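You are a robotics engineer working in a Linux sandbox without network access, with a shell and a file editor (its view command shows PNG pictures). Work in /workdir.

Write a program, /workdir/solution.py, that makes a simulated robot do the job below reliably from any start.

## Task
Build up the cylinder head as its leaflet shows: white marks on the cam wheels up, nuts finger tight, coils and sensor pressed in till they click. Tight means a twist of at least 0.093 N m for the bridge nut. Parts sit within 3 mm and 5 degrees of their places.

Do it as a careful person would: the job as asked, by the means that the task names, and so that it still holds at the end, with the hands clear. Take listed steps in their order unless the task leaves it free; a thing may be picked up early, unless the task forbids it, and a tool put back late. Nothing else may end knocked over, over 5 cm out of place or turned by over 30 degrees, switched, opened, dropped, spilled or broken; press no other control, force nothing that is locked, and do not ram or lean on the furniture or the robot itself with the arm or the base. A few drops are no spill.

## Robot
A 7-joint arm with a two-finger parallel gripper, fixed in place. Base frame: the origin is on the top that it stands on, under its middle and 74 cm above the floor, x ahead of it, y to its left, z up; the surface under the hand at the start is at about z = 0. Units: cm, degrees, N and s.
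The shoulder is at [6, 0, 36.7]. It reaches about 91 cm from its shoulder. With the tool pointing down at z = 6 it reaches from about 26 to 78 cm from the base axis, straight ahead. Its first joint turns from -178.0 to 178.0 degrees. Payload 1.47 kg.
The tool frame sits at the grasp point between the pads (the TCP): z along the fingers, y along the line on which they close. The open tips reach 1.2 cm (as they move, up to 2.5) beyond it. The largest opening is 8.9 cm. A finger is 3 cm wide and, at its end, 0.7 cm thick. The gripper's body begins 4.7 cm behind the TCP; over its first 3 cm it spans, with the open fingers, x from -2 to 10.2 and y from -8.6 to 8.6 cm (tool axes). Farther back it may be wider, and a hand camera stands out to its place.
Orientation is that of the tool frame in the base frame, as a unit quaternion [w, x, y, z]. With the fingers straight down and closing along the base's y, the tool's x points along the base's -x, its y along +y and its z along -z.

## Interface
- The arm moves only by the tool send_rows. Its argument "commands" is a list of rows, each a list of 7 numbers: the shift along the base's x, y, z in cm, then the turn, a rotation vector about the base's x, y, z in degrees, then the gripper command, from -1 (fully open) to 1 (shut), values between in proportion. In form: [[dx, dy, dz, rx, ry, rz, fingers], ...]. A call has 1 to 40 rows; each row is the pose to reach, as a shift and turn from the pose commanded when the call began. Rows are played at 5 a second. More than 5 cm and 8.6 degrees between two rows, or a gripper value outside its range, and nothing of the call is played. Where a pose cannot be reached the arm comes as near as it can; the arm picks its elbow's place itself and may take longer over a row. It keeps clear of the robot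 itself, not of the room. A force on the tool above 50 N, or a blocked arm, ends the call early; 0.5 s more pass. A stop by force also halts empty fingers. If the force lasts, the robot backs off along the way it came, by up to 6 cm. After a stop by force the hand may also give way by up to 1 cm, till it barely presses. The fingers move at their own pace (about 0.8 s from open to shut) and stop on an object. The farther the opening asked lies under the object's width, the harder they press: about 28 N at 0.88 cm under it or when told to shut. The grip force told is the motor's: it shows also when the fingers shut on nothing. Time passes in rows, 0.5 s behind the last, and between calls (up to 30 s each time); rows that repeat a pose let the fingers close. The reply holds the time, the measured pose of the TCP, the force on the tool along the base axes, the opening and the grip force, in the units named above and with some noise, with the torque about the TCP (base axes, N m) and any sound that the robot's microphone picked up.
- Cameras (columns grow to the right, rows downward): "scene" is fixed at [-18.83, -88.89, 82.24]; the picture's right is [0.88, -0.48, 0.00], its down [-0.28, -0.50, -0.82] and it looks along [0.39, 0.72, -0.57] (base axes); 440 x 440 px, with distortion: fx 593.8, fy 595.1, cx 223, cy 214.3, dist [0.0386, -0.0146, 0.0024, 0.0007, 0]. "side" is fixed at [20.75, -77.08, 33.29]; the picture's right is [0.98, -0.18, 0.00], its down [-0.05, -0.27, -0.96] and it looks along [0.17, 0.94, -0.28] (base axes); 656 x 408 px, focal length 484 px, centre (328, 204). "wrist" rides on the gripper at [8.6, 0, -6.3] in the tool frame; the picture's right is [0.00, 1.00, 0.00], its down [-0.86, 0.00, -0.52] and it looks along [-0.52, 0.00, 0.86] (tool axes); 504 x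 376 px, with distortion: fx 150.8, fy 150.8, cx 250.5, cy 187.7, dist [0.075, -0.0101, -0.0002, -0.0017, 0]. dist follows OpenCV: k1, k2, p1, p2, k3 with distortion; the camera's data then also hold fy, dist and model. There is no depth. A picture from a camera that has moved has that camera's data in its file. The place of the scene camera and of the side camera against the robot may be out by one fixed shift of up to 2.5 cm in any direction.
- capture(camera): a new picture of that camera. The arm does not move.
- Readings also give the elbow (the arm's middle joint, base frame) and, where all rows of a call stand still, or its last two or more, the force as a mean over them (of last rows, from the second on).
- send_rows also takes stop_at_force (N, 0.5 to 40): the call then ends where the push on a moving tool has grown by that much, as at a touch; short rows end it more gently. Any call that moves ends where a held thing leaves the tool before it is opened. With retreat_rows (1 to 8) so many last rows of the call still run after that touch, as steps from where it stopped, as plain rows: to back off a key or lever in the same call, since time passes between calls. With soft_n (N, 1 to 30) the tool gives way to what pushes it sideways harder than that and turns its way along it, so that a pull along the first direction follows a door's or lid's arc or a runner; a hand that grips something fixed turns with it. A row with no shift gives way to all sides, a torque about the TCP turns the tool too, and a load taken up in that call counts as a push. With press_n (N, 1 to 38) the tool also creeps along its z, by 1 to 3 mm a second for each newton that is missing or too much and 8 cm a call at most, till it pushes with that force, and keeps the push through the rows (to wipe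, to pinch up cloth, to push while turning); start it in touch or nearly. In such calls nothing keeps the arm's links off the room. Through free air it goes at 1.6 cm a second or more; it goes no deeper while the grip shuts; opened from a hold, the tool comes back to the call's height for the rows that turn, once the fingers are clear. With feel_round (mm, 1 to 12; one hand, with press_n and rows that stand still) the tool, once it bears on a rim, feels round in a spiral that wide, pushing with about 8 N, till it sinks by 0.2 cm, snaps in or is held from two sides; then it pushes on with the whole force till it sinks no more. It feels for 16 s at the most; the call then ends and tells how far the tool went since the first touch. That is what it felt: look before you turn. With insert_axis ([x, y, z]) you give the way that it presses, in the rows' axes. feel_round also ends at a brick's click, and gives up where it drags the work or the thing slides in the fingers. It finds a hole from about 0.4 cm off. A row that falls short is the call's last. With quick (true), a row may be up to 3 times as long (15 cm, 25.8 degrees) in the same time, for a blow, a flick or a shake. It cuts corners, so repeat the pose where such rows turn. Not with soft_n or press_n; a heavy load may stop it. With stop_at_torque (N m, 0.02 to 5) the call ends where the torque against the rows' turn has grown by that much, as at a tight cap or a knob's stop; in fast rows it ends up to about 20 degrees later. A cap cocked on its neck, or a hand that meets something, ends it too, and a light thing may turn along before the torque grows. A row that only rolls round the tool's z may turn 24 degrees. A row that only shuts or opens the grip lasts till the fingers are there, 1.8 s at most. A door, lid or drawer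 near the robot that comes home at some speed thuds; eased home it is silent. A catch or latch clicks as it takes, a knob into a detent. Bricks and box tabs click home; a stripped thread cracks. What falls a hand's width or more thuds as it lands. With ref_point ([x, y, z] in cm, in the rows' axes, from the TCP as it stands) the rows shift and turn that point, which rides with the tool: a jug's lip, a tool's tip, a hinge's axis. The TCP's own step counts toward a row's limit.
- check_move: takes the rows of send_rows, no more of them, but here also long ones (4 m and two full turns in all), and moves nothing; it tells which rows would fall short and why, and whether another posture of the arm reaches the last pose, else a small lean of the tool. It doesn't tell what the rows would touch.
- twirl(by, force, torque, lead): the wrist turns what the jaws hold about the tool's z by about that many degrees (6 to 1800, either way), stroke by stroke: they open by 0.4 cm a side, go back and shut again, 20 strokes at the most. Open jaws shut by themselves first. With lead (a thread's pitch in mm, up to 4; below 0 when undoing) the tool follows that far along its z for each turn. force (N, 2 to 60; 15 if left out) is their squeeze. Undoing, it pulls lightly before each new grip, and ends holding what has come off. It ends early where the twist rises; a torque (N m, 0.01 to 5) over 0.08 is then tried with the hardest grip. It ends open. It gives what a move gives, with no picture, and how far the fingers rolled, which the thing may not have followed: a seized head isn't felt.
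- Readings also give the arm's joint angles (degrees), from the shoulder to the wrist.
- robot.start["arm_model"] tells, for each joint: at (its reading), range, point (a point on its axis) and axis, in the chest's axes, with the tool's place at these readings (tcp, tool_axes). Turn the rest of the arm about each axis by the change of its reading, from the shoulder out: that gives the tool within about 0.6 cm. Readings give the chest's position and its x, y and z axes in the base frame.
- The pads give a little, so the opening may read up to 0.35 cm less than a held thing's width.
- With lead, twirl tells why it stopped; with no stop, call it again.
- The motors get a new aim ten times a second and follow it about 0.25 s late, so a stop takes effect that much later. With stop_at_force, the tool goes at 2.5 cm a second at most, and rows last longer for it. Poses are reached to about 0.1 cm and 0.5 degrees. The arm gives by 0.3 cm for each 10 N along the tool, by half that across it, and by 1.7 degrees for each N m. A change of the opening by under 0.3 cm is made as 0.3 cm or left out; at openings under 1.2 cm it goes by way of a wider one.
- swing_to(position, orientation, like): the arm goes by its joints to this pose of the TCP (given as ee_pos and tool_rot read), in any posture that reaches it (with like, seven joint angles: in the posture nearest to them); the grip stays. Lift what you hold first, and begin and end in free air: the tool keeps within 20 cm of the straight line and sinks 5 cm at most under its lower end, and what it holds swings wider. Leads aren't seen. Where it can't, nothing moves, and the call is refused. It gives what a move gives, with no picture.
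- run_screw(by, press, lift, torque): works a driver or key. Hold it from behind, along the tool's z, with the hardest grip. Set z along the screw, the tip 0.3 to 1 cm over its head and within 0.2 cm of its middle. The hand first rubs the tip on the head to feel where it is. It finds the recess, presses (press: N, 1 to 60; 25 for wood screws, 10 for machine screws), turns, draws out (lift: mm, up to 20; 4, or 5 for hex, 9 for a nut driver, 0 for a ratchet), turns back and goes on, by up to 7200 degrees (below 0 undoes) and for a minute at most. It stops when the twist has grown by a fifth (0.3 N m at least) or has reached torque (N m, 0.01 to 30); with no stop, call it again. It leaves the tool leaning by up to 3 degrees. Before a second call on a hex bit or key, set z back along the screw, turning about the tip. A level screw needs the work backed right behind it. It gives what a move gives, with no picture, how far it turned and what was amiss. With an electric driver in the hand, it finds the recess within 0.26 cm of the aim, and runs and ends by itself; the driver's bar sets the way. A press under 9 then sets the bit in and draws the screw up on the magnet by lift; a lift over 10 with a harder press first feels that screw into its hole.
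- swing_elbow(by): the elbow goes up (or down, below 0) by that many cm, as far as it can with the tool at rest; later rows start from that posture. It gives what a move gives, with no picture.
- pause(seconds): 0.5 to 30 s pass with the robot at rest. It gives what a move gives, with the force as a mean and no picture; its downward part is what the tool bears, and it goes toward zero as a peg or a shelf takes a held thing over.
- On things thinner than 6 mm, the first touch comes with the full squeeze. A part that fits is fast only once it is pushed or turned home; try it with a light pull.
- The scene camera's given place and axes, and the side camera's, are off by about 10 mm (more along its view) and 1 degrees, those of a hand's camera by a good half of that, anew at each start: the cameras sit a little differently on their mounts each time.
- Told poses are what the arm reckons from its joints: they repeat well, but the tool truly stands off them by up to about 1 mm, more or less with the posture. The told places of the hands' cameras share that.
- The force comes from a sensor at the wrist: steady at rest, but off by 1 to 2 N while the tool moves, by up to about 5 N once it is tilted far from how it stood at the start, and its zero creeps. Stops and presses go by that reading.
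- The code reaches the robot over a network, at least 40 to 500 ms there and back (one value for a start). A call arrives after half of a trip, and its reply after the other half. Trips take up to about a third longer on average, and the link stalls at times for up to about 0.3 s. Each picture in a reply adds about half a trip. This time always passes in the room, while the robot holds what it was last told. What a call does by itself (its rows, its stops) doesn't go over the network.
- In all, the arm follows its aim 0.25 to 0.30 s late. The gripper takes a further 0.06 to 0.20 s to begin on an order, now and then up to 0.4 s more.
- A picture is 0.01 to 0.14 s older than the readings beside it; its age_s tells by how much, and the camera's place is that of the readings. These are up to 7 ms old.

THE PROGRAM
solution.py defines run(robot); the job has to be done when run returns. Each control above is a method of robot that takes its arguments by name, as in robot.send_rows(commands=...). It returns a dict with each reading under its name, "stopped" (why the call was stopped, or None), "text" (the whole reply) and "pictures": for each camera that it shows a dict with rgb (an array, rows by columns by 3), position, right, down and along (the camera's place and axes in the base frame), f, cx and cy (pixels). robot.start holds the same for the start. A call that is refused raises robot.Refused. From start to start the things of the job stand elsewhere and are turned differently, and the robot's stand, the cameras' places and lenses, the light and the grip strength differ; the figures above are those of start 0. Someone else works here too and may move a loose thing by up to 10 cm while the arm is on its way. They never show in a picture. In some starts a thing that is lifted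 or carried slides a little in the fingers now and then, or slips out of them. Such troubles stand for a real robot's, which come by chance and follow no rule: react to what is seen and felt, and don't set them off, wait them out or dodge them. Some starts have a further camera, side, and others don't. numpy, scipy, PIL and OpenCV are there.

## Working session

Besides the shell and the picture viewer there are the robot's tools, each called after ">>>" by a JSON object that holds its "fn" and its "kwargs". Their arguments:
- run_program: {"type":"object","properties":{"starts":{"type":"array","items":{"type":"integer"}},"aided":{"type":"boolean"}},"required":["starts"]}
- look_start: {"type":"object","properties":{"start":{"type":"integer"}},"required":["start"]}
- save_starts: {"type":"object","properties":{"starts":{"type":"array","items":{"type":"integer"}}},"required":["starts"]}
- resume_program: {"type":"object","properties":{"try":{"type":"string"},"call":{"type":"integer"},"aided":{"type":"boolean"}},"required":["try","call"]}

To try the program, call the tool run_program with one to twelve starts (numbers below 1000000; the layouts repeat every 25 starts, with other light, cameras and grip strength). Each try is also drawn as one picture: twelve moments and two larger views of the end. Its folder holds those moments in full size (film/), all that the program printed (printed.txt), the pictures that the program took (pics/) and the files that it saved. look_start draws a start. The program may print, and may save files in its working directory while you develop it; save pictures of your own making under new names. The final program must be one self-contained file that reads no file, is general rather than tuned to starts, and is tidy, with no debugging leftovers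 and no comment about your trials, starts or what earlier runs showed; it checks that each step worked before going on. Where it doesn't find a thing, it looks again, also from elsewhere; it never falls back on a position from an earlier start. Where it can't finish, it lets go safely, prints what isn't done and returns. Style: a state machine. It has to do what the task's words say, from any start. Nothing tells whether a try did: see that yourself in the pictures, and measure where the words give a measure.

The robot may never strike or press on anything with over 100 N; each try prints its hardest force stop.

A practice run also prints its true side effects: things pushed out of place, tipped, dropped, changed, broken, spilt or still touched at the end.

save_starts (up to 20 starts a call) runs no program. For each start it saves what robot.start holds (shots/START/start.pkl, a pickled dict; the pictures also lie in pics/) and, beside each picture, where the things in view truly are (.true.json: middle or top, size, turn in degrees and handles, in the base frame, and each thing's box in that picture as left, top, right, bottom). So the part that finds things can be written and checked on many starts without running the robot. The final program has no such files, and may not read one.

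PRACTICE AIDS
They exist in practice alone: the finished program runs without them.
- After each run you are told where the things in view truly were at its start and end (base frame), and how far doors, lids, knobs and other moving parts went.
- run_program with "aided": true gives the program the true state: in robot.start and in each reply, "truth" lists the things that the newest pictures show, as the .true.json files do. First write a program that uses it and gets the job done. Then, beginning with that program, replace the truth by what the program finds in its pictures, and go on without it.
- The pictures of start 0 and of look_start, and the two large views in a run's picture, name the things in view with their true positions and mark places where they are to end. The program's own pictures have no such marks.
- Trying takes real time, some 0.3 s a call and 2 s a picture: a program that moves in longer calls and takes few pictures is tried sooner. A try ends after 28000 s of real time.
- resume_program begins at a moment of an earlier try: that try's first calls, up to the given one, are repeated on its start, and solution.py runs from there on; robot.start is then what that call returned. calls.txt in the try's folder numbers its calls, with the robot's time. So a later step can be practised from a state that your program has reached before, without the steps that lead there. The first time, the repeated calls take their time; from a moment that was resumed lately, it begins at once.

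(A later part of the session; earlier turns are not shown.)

```bash
cd /workdir; cat src/62_grips.py src/63_scene.py
```

```text
# ---------------------------------------------------------------------------------------------------------
# Ways to hold the parts
# ---------------------------------------------------------------------------------------------------------

PAD_HALF_WIDTH, PAD_LENGTH = 1.55, 3.4
SPINS = turn(Z, np.arange(0.0, 360.0, 15.0))
ENDS = turn(Z, [0.0, 180.0])


@dataclass(eq=False)
class Grip:
    """The tool's pose in a part's frame, the part's width there, and whether it can be fitted while held so."""
    tool: np.ndarray
    width: float
    cost: float = 0.0
    fits: bool = True


@dataclass
class Section:
    """A piece of a part that the pads can take: `span` along the z axis of each of the `frames`.

    A slant of 0 points the tool down that axis, one of 90 across it, and the pads end `reach` beyond it. Along
    the axis they are placed by their lowest corner (`floors`) or by their middle (`middles`). The part's
    `weight` acts at the height `balance`.
    """
    width: float
    span: tuple
    slants: tuple
    reaches: tuple
    floors: tuple = ()
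    middles: tuple = ()
    frames: tuple = (np.eye(4),)
    weight: float = 0.0
    balance: float = 0.0

    def hold(self, tool, heights):
        """How firmly the pads lie on the axis at these heights, from 0 at their border to 1."""
        x, _, z = apply(inverse(tool), lattice(0, 0, heights)).T
        tip = tip_reach(self.width)
        return ramp(np.minimum.reduce([PAD_HALF_WIDTH - np.abs(x), tip - z, z - tip + PAD_LENGTH]), 0.0, 0.7) + 1e-9

    def grips(self):
        heights, anywhere = spread(*self.span, 0.05), spread(-6, 6, 0.05)
        for slant, reach in itertools.product(self.slants, self.reaches):
            level = turn(Y, -float(slant)) @ POINTING_DOWN
            corners = apply(level, lattice(BOTH * PAD_HALF_WIDTH, 0, tip_reach(self.width)))
            level = moved(level, [reach - corners[:, 0].max(), 0, -corners[:, 2].min()])
            middle = np.average(anywhere, weights=self.hold(level, anywhere))
            for height in [*self.floors, *np.subtract(self.middles, middle)]:
                tool = moved(level, height * Z)
                hold = self.hold(tool, heights)
                held = 0.05 * hold.sum()
                strain = self.weight * abs(np.average(heights, weights=hold) - self.balance) / held
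                if held > 0.2 and strain < 14:
                    cost = 0.5 / held + 0.06 * strain + 0.05 * abs(reach - PAD_HALF_WIDTH)
                    yield from (Grip(frame @ tool @ end, self.width, cost) for frame in self.frames for end in ENDS)


def shaft_frames(spins, y=0.0, z=0.0):
    """Frames whose z axis runs along a part's x axis, and whose x axis points down at a spin of 0."""
    return shift(0, y, z) @ turn(X, np.asarray(spins, float)) @ turn(Y, 90.0)


SLANTS = np.arange(0, 181, 15)
LOBES = Section(3.7, (-4.65, 0.4), (75, 90, 105), (1.4,), (), (-2.1,), shaft_frames([0, -15, 15], 0.35), 6.7, -1.7)
WHEEL_RIM = Section(6.3, (-12.05, -11.05), SLANTS[4:9], (0.6, 1.2), (), (-12.2,), shaft_frames([0]))
CAM_SECTIONS = [LOBES, replace(LOBES, slants=(60, 120), reaches=(1.45,)), replace(LOBES, slants=(45, 52, 128, 135), reaches=(1.9,)),
                replace(LOBES, frames=shaft_frames([165, 180, 195], 0.35)),
                replace(LOBES, width=3.0, frames=shaft_frames([70, 90, 110, 250, 270, 290])),
                Section(2.04, (0.4, 3.75), (90,), (1.0,), (), (2.07,), shaft_frames(np.arange(0, 360, 15)), 6.7, -1.7)]
BRIDGE_FACES = shaft_frames([0, 90, 180, 270], z=1.07)
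SECTIONS = {
    TAPPET: [Section(2.8, (0, 2.6), SLANTS[:7], (1.15, 1.55, 2.1), (0.3, 1.25), frames=(shift(), flipped(2.6)))],
    INLET_CAM: CAM_SECTIONS,
    EXHAUST_CAM: CAM_SECTIONS,
    BRIDGE: [Section(2.0, (-7.3, 7.3), SLANTS[2:7], (0.75,), (), np.arange(-6.4, 6.5, 1.6), BRIDGE_FACES, 1.4),
             Section(2.0, (-3.0, 3.0), (75, 90), (0.35,), (), (0.0,), BRIDGE_FACES @ shift(-0.72), 1.4)],
    NUT: [Section(1.4, (0.25, 1.3), SLANTS[:7], (0.55, 1.0, 1.55, 2.1), (0.42,)),
          Section(1.4, (0.25, 1.35), (30, 35), (0.62,), (-0.65,)),
          Section(1.6, (0.9, 1.35), SLANTS[:7], (0.6, 1.55, 2.1), (0.2,), frames=(flipped(1.35),))],
    COIL: [Section(3.0, (9.75, 12.45), SLANTS[:10], (0.9, 1.25, 1.55, 2.1), (8.8, 9.5, 10.3), weight=1.9, balance=7.5),
           Section(2.0, (0, 9.75), SLANTS[2:11], (0.8,), (), np.arange(1.4, 8, 1.6), weight=1.9, balance=7.5)],
    SENSOR: [Section(2.6, (2.4, 4.3), SLANTS[:10], (0.5, 1.05, 1.55, 2.1), (1.5, 2.0, 2.5)),
             Section(1.6, (0, 1.5), SLANTS[4:9], (0.9,), (), (-0.6, -0.1)),
             Section(1.6, (4.3, 5.5), SLANTS[4:9], (0.9,), (), (6.1, 6.4)),
             Section(5.5, (-0.7, 0.7), (0,), (0.8, 1.55, 2.3), (-0.9, -0.4), frames=(shift(z=2.75) @ turn(X, 90.0),))],
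}


def symmetries(kind):
    return SPINS if kind.is_round else ENDS if kind is BRIDGE else ENDS[:1]


def can_fit(kind, tool):
    """Whether a part held so can be fitted: a nut has to be on the tool's axis, a bridge held near its middle."""
    slant, middle = angle_between(tool[:3, 2], -Z), apply(inverse(tool), kind.middle)
    if kind is NUT:
        return slant < 6 and abs(middle[0]) < 0.35
    return kind is not BRIDGE or slant < 35 and abs(middle[0]) < 2.5


@lru_cache(maxsize=None)
def grips_of(kind):
    """The grips in which nothing but the pads touches the part."""
    found = []
    for section in SECTIONS[kind]:
        grips, balls = list(section.grips()), np.concatenate(finger_balls(round(section.width + 0.4, 1)))
        room = ball_room(np.array([grip.tool for grip in grips]), balls, kind.solids)
        found += [replace(grip, fits=can_fit(kind, grip.tool)) for grip, gap in zip(grips, room) if gap > 0.05]
    return found


# ---------------------------------------------------------------------------------------------------------
# Ways for the hand to a part's place and away from it
# ---------------------------------------------------------------------------------------------------------

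WIDE, NARROW = 1.8, 0.8
HOVER_HEIGHT = 17.5
CARRY_HEIGHTS = np.array([10.0, 13.0, 15.7, HOVER_HEIGHT])
STEEPEST_LEAN = 78.0


@dataclass
class Lane:
    """Straight lines from a place up to where the arm can swing, and the arm's posture up there."""
    stops: list
    joints: np.ndarray


@dataclass
class Visit:
    """A pose of the empty hand, the arm's posture there, and the lane that leads to it."""
    tool: np.ndarray
    joints: np.ndarray
    lane: Lane


@dataclass
class Way:
    """Where the part and the tool are at a place, how far the fingers open there, and the lanes of the empty
    and the loaded hand."""
    part: np.ndarray
    tool: np.ndarray
    opening: float
    empty: Lane
    loaded: Lane
    cost: float


def load_of(kind, grip):
    """The balls of a held part in the tool frame."""
    return np.c_[apply(inverse(grip.tool), kind.balls[:, :3]), kind.balls[:, 3]]


def lean_cost(tools):
    lean = angle_between(tools[..., :3, 2], -Z) / 45
    return 0.5 * lean + 0.4 * lean ** 2


class Place:
    """A pose at which a part is picked up or put down. It has to rise by `lift` before it can move sideways."""

    def __init__(self, kind, pose, obstacles, lift=0.7):
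        self.kind, self.pose, self.obstacles, self.lift = kind, pose, obstacles, lift
        self.own, self.ways, self.supply = placed(kind.solids, pose), {}, {}

    def choices(self, grip):
        """Those of the part's like poses at which the tool points downward and its tips are above the bench."""
        parts = self.pose @ symmetries(self.kind)
        tools = parts @ grip.tool
        corners = apply(tools, lattice(BOTH * PAD_HALF_WIDTH, BOTH * (grip.width / 2 + 1.1), tip_reach(grip.width)))
        return parts[(angle_between(tools[:, :3, 2], -Z) < STEEPEST_LEAN) & (corners[..., 2].min(1) > TIP_MARGIN)]

    def least_cost(self, grip):
        return lean_cost(self.choices(grip) @ grip.tool).min(initial=np.inf)

    def way(self, grip):
        """The best way to the place with that grip, or None."""
        if grip not in self.ways:
            self.supply[grip] = self.find_ways(grip)
            self.reject(grip)
        return self.ways[grip]

    def reject(self, grip):
        """Goes on to the next best way with that grip."""
        self.ways[grip] = next(self.supply[grip], None)

    def find_ways(self, grip):
        parts = self.choices(grip)
        if not len(parts):
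            return
        tools, load = parts @ grip.tool, load_of(self.kind, grip)
        wide, narrow, shut = (hand_room(tools, grip.width + extra, self.obstacles) for extra in (WIDE, NARROW, 0.0))
        wide = np.minimum(wide, hand_room(tools, grip.width + WIDE, [BENCH]) + 0.3)
        free = np.flatnonzero((np.minimum(narrow, shut) > 0) & (hand_room(tools, grip.width + NARROW, [BENCH]) > 0))
        if not len(free):
            return
        joints, costs = best_postures(tools[free], self.obstacles + [BENCH], load)
        costs += lean_cost(tools[free]) + 0.5 * np.maximum(1 - np.minimum(narrow, shut)[free], 0) + 0.3 * (wide[free] < 0.3)
        for k in np.argsort(costs)[:min(np.isfinite(costs).sum(), 5)]:
            tool, opening = tools[free[k]], grip.width + (WIDE if wide[free[k]] > 0.3 else NARROW)
            empty = self.lane(tool, joints[k], opening, NO_LOAD)
            loaded = empty and self.lane(tool, joints[k], grip.width, load)
            if loaded:
                yield Way(parts[free[k]], tool, opening, empty, loaded, costs[k])

    def visits(self, tools, gap, room, most, costs=0.0):
        """Visits to up to so many of the tool poses, the easiest first; `room` is what the hand has to spare at each."""
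        costs = costs + lean_cost(tools) + 0.5 * np.maximum(1 - room, 0)
        free = np.argsort(np.where(room > 0, costs, np.inf))[:min(np.sum(room > 0), 150)]
        if len(free):
            joints, posture_costs = best_postures(tools[free], self.obstacles + [BENCH])
            for k in np.argsort(costs[free] + posture_costs)[:min(np.isfinite(posture_costs).sum(), most)]:
                lane = self.lane(tools[free[k]], joints[k], gap, NO_LOAD)
                if lane:
                    yield Visit(tools[free[k]], joints[k], lane)

    def lane(self, tool, joints, gap, load):
        """A free lane from the tool's pose upward, or None.

        The empty hand would rather back along its fingers. A part is lifted no higher than it has to be.
        """
        back, start = -tool[:3, 2], moved(tool, self.lift * Z * bool(len(load)))
        outward = unit((tool[:3, 3] - SHOULDER) * [1, 1, 0])
        exits = [8 * back, 3 * Z, 9 * unit(back * [1, 1, 0]), 4 * back + 6 * outward]
        balls = np.concatenate([*finger_balls(round(gap, 1)), load])
        for way_out in ([exits[1], exits[0], *exits[2:]] if len(load) else exits):
            stops = [tool, start, moved(start, way_out)]
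            lowest = np.min(apply(stops[-1], balls[:, :3])[:, 2] - balls[:, 3])
            tops = moved(stops[-1], np.outer(np.maximum(CARRY_HEIGHTS - lowest, 0.5), Z))
            roomy = tops[ball_room(tops, balls, self.obstacles + STAND) > 3.0] if len(load) else []
            stops.append([*roomy, tops[-1]][0])
            tools = along(stops, 1.2)
            if (hand_room(tools, gap, self.obstacles + [BENCH]).min() > -0.03
                    and (len(load) or hand_room(tools, gap, self.own).min() > -TIP_MARGIN)
                    and ball_room(along(stops[1:], 1.2), load, self.obstacles + STAND).min() > -0.2):
                track = follow(joints, along(stops, 3.0))
                if track is not None and arm_room(track, self.obstacles + [BENCH], load).min() > 0:
                    return Lane([stop for stop, before in zip(stops[1:], stops) if not np.allclose(stop, before)], track[-1])
        return None


def best_grip(start, end, grips, limit=np.inf):
    """The grip that serves both places best, and its cost; None and infinity if none stays under the limit."""
    bounds = np.array([grip.cost + start.least_cost(grip) for grip in grips])
    bounds += [end.least_cost(grip) if np.isfinite(bound) else 0.0 for grip, bound in zip(grips, bounds)]
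    best, best_cost = None, np.inf
    for k in np.argsort(bounds):
        if bounds[k] + 0.8 >= min(best_cost, limit):
            break
        grip = grips[k]
        if start.way(grip) and end.way(grip):
            cost = grip.cost + start.way(grip).cost + end.way(grip).cost
            if cost < min(best_cost, limit):
                best, best_cost = grip, cost
    return best, best_cost


# ---------------------------------------------------------------------------------------------------------
# What is known of the bench
# ---------------------------------------------------------------------------------------------------------

class Scene:
    """The head, the leaflet, the loose things and the parts that are fitted.

    Things that are `lost` are kept clear of till they turn up again. `unsure` are finds that still need a close
    look, and `mistaken` those that it has not borne out.
    """

    def __init__(self, head, leaflet, area):
        self.head, self.leaflet, self.area = head, leaflet, area
        self.loose, self.fitted, self.lost, self.unsure, self.mistaken = [], {}, [], [], []

    def solids(self, *without):
        things = [self.head, self.leaflet, *self.loose, *self.fitted.values()]
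        return [solid for thing in things if thing not in without for solid in thing.solids]

    def obstacles(self, *without):
        """The things' solids, those of lost things, and the wall behind the leaflet."""
        wall = box((-40, -18.5), (-150, 150), (0, 150)).at(self.leaflet.pose)
        return self.solids(*without) + [solid for thing in self.lost for solid in thing.solids] + [wall]

    def swing_obstacles(self, height):
        """For swings, the space over the bench counts as taken up to a height."""
        return self.obstacles() + [layer(height)]

    def assembly(self):
        """The head and its fitted parts as one thing. The bridges sit exactly enough to aim by."""
        solids = [solid for seat in self.fitted for solid in placed(seat.kind.solids, seat.pose)]
        outlines = [solid for seat in self.fitted if seat.kind is BRIDGE for solid in placed(BRIDGE.outlines, seat.pose)]
        return Thing(replace(HEAD, solids=HEAD.solids + solids, outlines=HEAD.outlines + outlines), self.head.pose, self.head.rest)

    def parts(self, kind):
        return [thing for thing in self.loose if thing.kind is kind]

    def missing(self, kind):
        return STOCK[kind][0] - len(self.parts(kind)) - sum(seat.kind is kind for seat in self.fitted)

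    def gone(self, views):
        """The loose things that the views show to be no longer there."""
        return [thing for thing in self.loose if is_gone(thing, views, STAND + self.solids(thing))]

    def lose(self, thing):
        self.loose.remove(thing)
        self.lost.append(thing)

    def find_missing(self, views, area, sought=None):
        """Adds the missing things that the views show, and returns them. For the `sought` kind a faint likeness will do."""
        evidence, added = Evidence(views, STAND + self.solids()), []
        for kind, (_, least) in STOCK.items():
            wrong = [thing.middle for thing in self.mistaken if thing.kind is kind]
            found = find(kind, evidence, area, self.missing(kind) + len(wrong)) if self.missing(kind) else []
            found = [thing for thing in found if thing.score > (0.33 if kind is sought else least)
                     and all(length(thing.middle - spot) > 1.5 for spot in wrong)]
            for thing in found[:self.missing(kind)]:
                self.loose.append(thing)
                added.append(thing)
                evidence.cover(thing.solids)
                alike = sorted((lost for lost in self.lost if lost.kind is kind), key=lambda lost: length(lost.middle - thing.middle))
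                self.lost = [lost for lost in self.lost if lost not in alike[:1]]
        return added
```

```bash
cd /workdir; cat src/64_plans.py dev/p6.py dev/log.py
```

```text
# ---------------------------------------------------------------------------------------------------------
# Deciding how a part gets to its seat
# ---------------------------------------------------------------------------------------------------------

EASY_COST, STAGING_COST = 3.0, 1.5


@dataclass
class Stage:
    """A way to put a part down: it is let go at `pose`, `height` above the bench, and settles in `rest`."""
    rest: Rest
    pose: np.ndarray
    height: float


@dataclass
class Transfer:
    """Picks a part up at one place and takes it to another: its seat or, to be gripped anew, a spot on the bench."""
    thing: Thing
    grip: Grip
    start: Place
    end: Place
    cost: float
    stage: Stage = None


@dataclass
class Touch:
    """Sets the shut finger tips on a part and, for a drag, draws them along by `offset`."""
    thing: Thing
    tool: np.ndarray
    lane: Lane
    offset: np.ndarray
    way_out: Lane


def source_place(scene, thing, *ignored):
    lift = max(thing.rest.enclosed - thing.pose[2, 3], 0.0) + (2.2 if thing.kind in CAMS else 0.8)
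    return Place(thing.kind, thing.pose, scene.obstacles(thing, *ignored), lift)


def seat_place(scene, seat, thing):
    return Place(seat.kind, moved(scene.head.pose @ seat.pose, seat.release * Z), scene.obstacles(thing),
                 seat.entry - seat.release + 1.0)


@lru_cache(maxsize=None)
def stages_of(kind):
    """The ways to put a part down, the ones that leave it most nearly upright first.

    Where the fingers would touch the bench first, it is let go just above it. A bridge can only be
    turned over by letting it tip onto its next face.
    """
    stages = []
    for rest in sorted([kind.rests[0], *kind.upsets], key=lambda rest: -round(rest.pose[2, 2], 2)):
        stages += [Stage(rest, moved(rest.pose, height * Z), height) for height in (0.0, 0.5, 1.0)]
        for roll, height in itertools.product((35.0, -35.0), (0.4, 0.8)) if kind is BRIDGE else ():
            bar = kind.solids[0].at(turn(X, roll) @ rest.pose)
            stages.append(Stage(rest, moved(turn(X, roll) @ rest.pose, (height + bar.extent[2] - bar.pose[2, 3]) * Z), height))
    return stages


def free_spots(scene, thing, count):
    """Spots of the bench in easy reach with room for the thing and the hand, the best first."""
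    spots, near = scene.area.spots(2.5), (thing.middle + scene.head.middle) / 2 * [1, 1, 0]
    radius = length(spots - SHOULDER * X)
    spots, radius = spots[(radius > 27) & (radius < 64)], radius[(radius > 27) & (radius < 64)]
    solids = scene.obstacles(thing) + STAND
    low = np.minimum(clearance(spots[:, None] + Z, 0.0, solids, 20), scene.area.depth(spots) - 3)
    high = clearance(spots[:, None] + 10 * Z, 0.0, solids, 20)
    scores = 0.5 * np.minimum(low - thing.kind.size, 6) + 0.2 * high - length(spots - near) / 25 - np.abs(radius - 44) / 10
    return spots[low > 3.5][apart(spots[low > 3.5], scores[low > 3.5], 9.0, count)]


def staging_frames(scene, thing, stage, spot):
    """Frames on the bench, turned every way, that put the stage at the spot with room round the part."""
    kind = thing.kind
    yaws = np.arange(0.0, 360, 360 if kind.is_round and abs(stage.pose[2, 2]) > 0.9 else 45)
    frames = moved(turn(Z, heading(spot - SHOULDER) + yaws) @ shift(*-apply(stage.pose, kind.middle)[:2]), spot)
    room = ball_room(frames @ stage.pose, kind.balls, scene.obstacles(thing) + STAND)
    return frames[(room > 1.0) & (scene.area.depth(apply(frames @ stage.pose, kind.balls[:, :3])).min(-1) > 3)]


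def usable(kind, pose, grips):
    """The grips with which the hand keeps above the bench at that pose of the part."""
    place = Place(kind, pose, [])
    return [grip for grip in grips if len(place.choices(grip))]


def onward_cost(scene, thing, pose, seat, limit):
    """What it costs to take a part on from a pose: to its seat, or else to a stage that leaves it more upright."""
    kind, obstacles = thing.kind, scene.obstacles(thing)
    start, grips = Place(kind, pose, obstacles), usable(kind, pose, grips_of(kind))
    cost = best_grip(start, seat, [grip for grip in grips if grip.fits], limit)[1]
    for stage in stages_of(kind):
        if np.isinf(cost) and stage.rest.pose[2, 2] > pose[2, 2] + 0.1:
            suited = usable(kind, stage.pose, grips)
            for frame in staging_frames(scene, thing, stage, apply(pose, kind.middle) * [1, 1, 0])[::2] if suited else ():
                cost = min(cost, best_grip(start, Place(kind, frame @ stage.pose, obstacles), suited, min(cost, limit))[1])
            cost += STAGING_COST
    return cost


def staged_transfer(scene, thing, start, grips, seat):
    """The best transfer, with one of the grips, to a place from which the part can be taken on to its seat (if any)."""
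    kind, obstacles, spots = thing.kind, scene.obstacles(thing), free_spots(scene, thing, 4)
    grips = usable(kind, start.pose, grips) if start else grips
    for stage in stages_of(kind):
        suited = usable(kind, stage.pose, grips)
        for spot in spots if suited else ():
            best, limit = None, np.inf
            for frame in staging_frames(scene, thing, stage, spot):
                place = Place(kind, frame @ stage.pose, obstacles)
                grip, cost = best_grip(start or place, place, suited, limit)
                if grip and seat:
                    cost = max(cost, onward_cost(scene, thing, frame @ stage.rest.pose, seat, limit))
                if cost < limit:
                    best, limit = Transfer(thing, grip, start, place, cost + STAGING_COST + 2 * stage.height, stage), cost
                if cost < EASY_COST:
                    break
            if best:
                return best
    return None


def tool_turns():
    """The tool pointing down, turned every way, upright and leaning."""
    lean, toward, roll = product([20.0, 35.0, 50.0], np.arange(0.0, 360.0, 30.0), [0.0, 90.0, 180.0, 270.0])
    return np.r_[SPINS, turn(Z, toward) @ turn(Y, lean) @ turn(Z, roll)] @ POINTING_DOWN


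def fingertip_poses(points):
    """Tool poses whose shut tips are just over one of the points."""
    turns = tool_turns()
    corners = apply(turns, lattice(BOTH * PAD_HALF_WIDTH, BOTH * 0.7, tip_reach(0.0)))
    lowest = corners[..., 2:] < corners[..., 2:].min(1, keepdims=True) + 0.01
    return moved(turns, points[:, None] + 0.4 * Z - (corners * lowest).sum(1) / lowest.sum(1)).reshape(-1, 4, 4)


def touches(scene, thing, points, offsets):
    """Ways to touch the thing at one of the points and to move on by one of the offsets, the best first."""
    place, tools = Place(thing.kind, thing.pose, scene.obstacles(thing)), fingertip_poses(points)
    costs = np.repeat(length(points - thing.middle), len(tools) // len(points)) / 6
    room = np.minimum(hand_room(moved(tools, -0.6 * Z), 0.0, place.obstacles + [BENCH]), hand_room(tools, 0.0, place.own) + 1.0)
    for visit in place.visits(tools, 0.0, room, 30, costs):
        for offset in offsets:
            line = along([visit.tool, moved(visit.tool, offset)], 1.0)
            track = follow(visit.joints, line[::2]) if hand_room(line, 0.0, place.obstacles).min() > 0 else None
            if track is not None and arm_room(track, place.obstacles + [BENCH]).min() > 0:
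                way_out = Place(thing.kind, moved(thing.pose, offset), place.obstacles).lane(line[-1], track[-1], 0.0, NO_LOAD)
                if way_out:
                    yield Touch(thing, visit.tool, visit.lane, offset, way_out)


def wheel_visits(scene, cam, opening):
    """Visits that put the open fingers round a fitted camshaft's wheel, best with the camera on its outer side."""
    place = Place(cam.kind, cam.pose, scene.obstacles(cam))
    tools = cam.pose @ np.array([grip.tool for grip in WHEEL_RIM.grips()])
    room = np.minimum(*(hand_room(tools, gap, place.obstacles) for gap in (opening, WHEEL_RIM.width)))
    return place.visits(tools, opening, room, 10, 1.0 * (tools[:, :3, 0] @ cam.pose[:3, 0] > 0))


def drag(scene, thing):
    """A way to draw the thing along the bench to where it has more room round it, or None."""
    solids, centres = scene.obstacles(thing) + STAND, apply(thing.pose, thing.kind.balls[:, :3])
    offsets = np.r_[ring(4.0, 0, 16), ring(7.0, 0, 16)]
    poses = moved(thing.pose, np.r_[[0 * X], offsets])
    middles = apply(poses, thing.kind.middle)
    radius = length((middles - SHOULDER)[:, :2])
    freedom = (sum(clearance(middles[:, None] + height * Z, 0.0, solids, 9.0) for height in (1, 8))
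               - np.maximum(26 - radius, 0) - 2 * np.maximum(radius - 66, 0))
    swept = ball_room(moved(thing.pose, offsets * spread(0, 1, 0.125)[:, None, None]), thing.kind.balls, solids)
    allowed = (swept.min(0) > np.minimum(swept[0], 0.3) - 0.15) & (scene.area.depth(middles[1:]) > thing.kind.size + 2)
    gains = np.where(allowed, freedom[1:] - freedom[0], 0.0)
    tops = centres + thing.kind.balls[:, 3:] * Z
    points = tops[apart(tops, tops[:, 2] - 0.01 * length(tops - thing.middle), 1.8, 9)]
    return next(touches(scene, thing, points, offsets[np.argsort(-gains)[:min(np.sum(gains > 1), 6)]]), None)


def plan_for(scene, seat, regripping):
    """The next step toward filling the seat: a Transfer, a Touch, or None.

    Once `regripping` has begun, any way straight to the seat is taken, however awkward.
    """
    grips, end = grips_of(seat.kind), seat_place(scene, seat, None)
    fitting = [grip for grip in grips if grip.fits]
    parts = sorted(scene.parts(seat.kind), key=lambda thing: abs(length(thing.middle - SHOULDER * X) - 42))
    starts, best = {thing: source_place(scene, thing) for thing in parts}, None
    for thing, start in starts.items():
        grip, cost = best_grip(start, end, fitting, best.cost if best else np.inf)
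        best = Transfer(thing, grip, start, end, cost) if grip else best
        if cost < EASY_COST:
            return best
    for thing, start in starts.items():
        if not best or best.cost > EASY_COST + STAGING_COST and not regripping:
            detour = staged_transfer(scene, thing, start, grips, end)
            best = detour if detour and (not best or detour.cost < best.cost) else best
        if best:
            return best
    for thing in parts:
        for other in scene.loose:
            if (not best and other is not thing and other.kind in SECTIONS
                    and ball_room(thing.pose, thing.kind.balls, other.solids) < 5
                    and any(map(source_place(scene, thing, other).way, grips))):
                best = staged_transfer(scene, other, source_place(scene, other), grips_of(other.kind), None)
    return best or next(filter(None, (drag(scene, thing) for thing in parts)), None)
from p5 import *
lean=lambda T:angle_between(T[:3,2],-Z)
def chain(sc,seat,t):
    out=[]; re=False
    for k in range(7):
        t1=time.process_time(); p=plan_for(sc,seat,re); dt=time.process_time()-t1; dt=f' {dt:.0f}s' if dt>3 else ''
        if p is None: return out+['NONE'+dt]
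        t=p.thing
        if isinstance(p,Touch): out.append(f"DRAG{dt}"); t.pose=moved(t.pose,p.offset); continue
        a,b=p.start.way(p.grip),p.end.way(p.grip)
        out.append((f"{t.kind.name[:3]}>t{angle_between(p.stage.pose[:3,2],Z):.0f}h{p.stage.height}" if p.stage else 'seat')+f" {p.cost:.1f} l{lean(a.tool):.0f}>{lean(b.tool):.0f}{dt}")
        if not p.stage: return out
        t.pose=p.end.pose@inverse(p.stage.pose)@p.stage.rest.pose; t.rest=p.stage.rest; re=True
    return out+['LOOP']
if __name__=='__main__':
  rng=np.random.default_rng(int(sys.argv[1]))
  for s in map(int,sys.argv[2:]):
    V,sc0=scene_of(s)
    for k,ups in ((7,(0,1)),(11,(0,1)),(15,(0,1)),(9,(int(rng.integers(11)),))):
      for u in ups:
        V,sc=scene_of(s); seat=SEATS[k]; kind=seat.kind
        for q in SEATS[:k]:
            if sc.parts(q.kind): t=sc.parts(q.kind)[0]; sc.loose.remove(t); t.pose=sc.head.pose@q.pose; sc.fitted[q]=t
        if not sc.parts(kind): continue
        t=sc.parts(kind)[0]; m=t.middle
        for _ in range(300):
            t.rest=kind.upsets[u]; P=turn(Z,rng.uniform(0,360))@t.rest.pose; t.pose=moved(P,(m+rng.normal(size=3)*8-apply(P,kind.middle))*[1,1,0])
            if ball_room(t.pose,kind.balls,sc.obstacles(t)+STAND)>0.1 and sc.area.depth(t.middle)>3: break
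        print(s,kind.name[:3],round(angle_between(t.pose[:3,2],Z)),f'r{length(t.middle[:2]-[6,0]):.0f}',' | '.join(chain(sc,seat,t)),flush=True)


import pickle, time, os, copy
def fmt(a):
    if isinstance(a,np.ndarray): return '['+' '.join(f'{x:.2f}' if abs(x)<20 else f'{x:.1f}' for x in a.ravel())+']'
    return f'{a:.2f}' if isinstance(a,(float,np.floating)) else str(a)
import builtins, resource
def log(*a):
    with open('log.txt','a') as f: builtins.print(*map(fmt,a),file=f)
def print(*a): log('!',*a); builtins.print(*a,flush=True)
def log_tail(job): return ' '.join(l for l in job.arm.robot.last['text'].split('\n') if 'rolled' in l)[:150]
def log_truth(job,thing):
    T=[t for t in job.arm.robot.truth if thing.kind.name.split()[-1] in t['name'] and 'board' not in t['name'] and 'rack' not in t['name'] and 'tray' not in t['name'] and not (thing.kind is BRIDGE and 'nut' in t['name']) and not('camshaft' in t['name'] and thing.kind.name!=t['name'])]
    if not T: return ''
    mid=thing.middle if thing.kind is not HEAD else apply(thing.pose,[1.7,0,6.25])
    t=min(T,key=lambda t:length(t['centre']-mid)); return 'T'+fmt(t['centre']-mid)+f"t{t.get('tilt')}"
LOG_CLOSE=True
def log_tilt(thing):
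    T=[t for t in Counting.me.truth if t['name']==thing.kind.name]; return f"tilt{T[0].get('tilt')}" if T else ''
def log_views(job,tag,views): pickle.dump(snapshot(job,views=[pack(v) for v in views],seat=SEATS.index(job.seat),truth=job.arm.robot.truth),open(f'{tag}{job.arm.robot.n}.pkl','wb'))
def log_examined(job,thing,seen,views):
    log('  examined',seen.kind.name,len(views),'tilt',angle_between(seen.pose[:3,2],Z),'score',seen.score,seen.middle,log_truth(job,seen))
    pickle.dump(snapshot(job,views=[pack(v) for v in views],far=[pack(v) for v in job.quest.views[:8]],kind=thing.kind.name,pose=thing.pose,seen=seen.pose),open(f'exam{job.arm.robot.n}.pkl','wb'))
class Counting:
    def __init__(s,robot): Counting.me=s; s.r=robot; s.n=0; s.t=0; s.pics=0; s.Refused=robot.Refused; s.start=robot.start; s.last=robot.start; s.truth=[]; s.truths={}
    def __getattr__(s,name):
        def f(**kw):
            try: r=getattr(s.r,name)(**kw)
            except s.Refused as e: log('    refused',name,str(e)[:170]); raise
            s.n+=1; s.t=r.get('time_s',s.t)
            if 'ee_pos' in r: s.last=r
            if name=='capture' and r.get('truth'):
                s.truth=r['truth']; s.truth=s.truth['things'] if isinstance(s.truth,dict) and 'things' in s.truth else s.truth
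                with open('truth.pkl','ab') as g: pickle.dump((s.n,s.truth),g)
            if 'heard' in r.get('text',''): log('   ',[l for l in r['text'].split('\n') if 'heard' in l],name,s.n)
            if re.search('left the|limit|block',r.get('stopped') or '') or r.get('stopped') and not kw.get('stop_at_force') and not kw.get('feel_round') and name!='twirl': log('    stopped',name,s.n,r['stopped'][:150],np.array(r.get('ee_pos')),r.get('finger_gap'))
            if name=='check_move' and r.get('would fall short'): log('    check_move:',r['text'][:260].replace('\n',' '))
            return r
        return f
def pack(v): return dict(rgb=v.rgb,told=v.told,focal=v.focal,centre=v.centre,lens=v.lens,gap=v.gap)
_init=View.__init__
def _view(s,picture,camera,gap): _init(s,picture,camera,gap); s.gap=gap
View.__init__=_view
def things_of(sc): 
    f=lambda t:(t.kind.name,t.pose,t.score,(t.rest.pose,t.rest.slack,t.rest.enclosed) if t.rest else 0)
    return dict(head=f(sc.head),leaflet=f(sc.leaflet),loose=[f(t) for t in sc.loose],fitted={SEATS.index(s):f(t) for s,t in sc.fitted.items()},area=sc.area.hull.points[sc.area.hull.vertices])
def snapshot(job,**more):
    c=job.arm.camera; return dict(scene=things_of(job.scene),mount=c.mount,correction=c.correction,gains=c.gains,opening=job.arm.opening,**more)
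def log_state(job,state):
    r=job.arm.robot; log(f'{state.name} #{r.n} t{r.t:.0f} cpu{time.process_time():.0f} m{resource.getrusage(0).ru_maxrss//1024}')
    if state is State.CHOOSE: pickle.dump(snapshot(job,quest=job.quest and (job.quest.kind.name,job.quest.spot,job.quest.rounds)),open(f'state{r.n}.pkl','wb'))
def log_scene(job,views):
    sc=job.scene; log('  scene',len(views),' '.join(f"{k.name[:3]}:{min([t.score for t in sc.parts(k)]+[1]):.2f}"+(f'(-{sc.missing(k)})' if sc.missing(k) else '') for k in STOCK))
    pickle.dump(snapshot(job,views=[pack(v) for v in views]),open(f'views{job.arm.robot.n}.pkl','wb'))
def log_plan(job):
    p=job.plan; lean=lambda T:round(angle_between(T[:3,2],-Z))
    if isinstance(p,Touch): log('  plan drag',p.thing.kind.name,p.thing.middle,p.offset,lean(p.tool)); return
    log('  plan',SEATS.index(job.seat),p.thing.kind.name,p.thing.middle,f'STAGE t{angle_between(p.stage.pose[:3,2],Z):.0f} h{p.stage.height}' if p.stage else '',p.cost,'w',p.grip.width,'lean',lean(p.start.way(p.grip).tool),lean(p.end.way(p.grip).tool))
def log_hand(job,view,tag):
    kind=job.plan.thing.kind; frame=view.tool@shift(z=1.5); out=[]; prior=view.tool@inverse(job.grip.tool)
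    for reach in ([0.05,0.05,0,0,0,0],[0.7,0.08,0.7,1,10,.5]):
        h=Thing(kind,prior); e=fit_edges(h,[view],reach,frame); d=inverse(frame)@h.pose@inverse(prior)@frame
        out+=[e]+([d[:3,3],turn_between(np.eye(4),d)[1]] if reach[2] else [])
    log('  hand',tag,job.arm.robot.n,*out,job.arm.gap,log_truth(job,Thing(kind,prior)))
    pickle.dump(snapshot(job,kind=kind.name,grip=job.grip.tool,width=job.grip.width,gap=job.arm.gap),open(f'hand{job.arm.robot.n}.pkl','wb'))
ALL={k.name:k for k in (HEAD,LEAFLET,*STOCK)}
def restore(D):
    f=lambda n,p,sc,r:Thing(ALL[n],p,ALL[n].rests[r] if isinstance(r,int) else Rest(*r),sc); S=D['scene']; area=Area(S['area']); area.inset=1.0
    sc=Scene(f(*S['head']),f(*S['leaflet']),area); sc.loose=[f(*t) for t in S['loose']]; sc.fitted={SEATS[k]:f(*t) for k,t in S['fitted'].items()}
    return sc,Camera(D['mount'],D['correction'],D['gains'])
RESUME=None
def run(robot):
    robot=Counting(robot)
    if RESUME is None: return guarded(Job(robot),State.SURVEY)
    D=pickle.load(open(RESUME,'rb')); robot.n=int(RESUME.split('state')[-1][:-4])
    robot.start=dict(robot.r.pause(seconds=.5)); robot.start['pictures']=robot.r.capture(camera='wrist')['pictures']; robot.n+=2
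    job=Job(robot); job.scene,job.arm.camera=restore(D); job.arm.opening=D['opening']; q=D.get('quest'); job.quest=Quest(ALL[q[0]],q[1]) if q else None
    guarded(job,State.CHOOSE)
def guarded(job,state):
    try: job.run(state)
    except Exception:
        import traceback; log(traceback.format_exc()); raise
```

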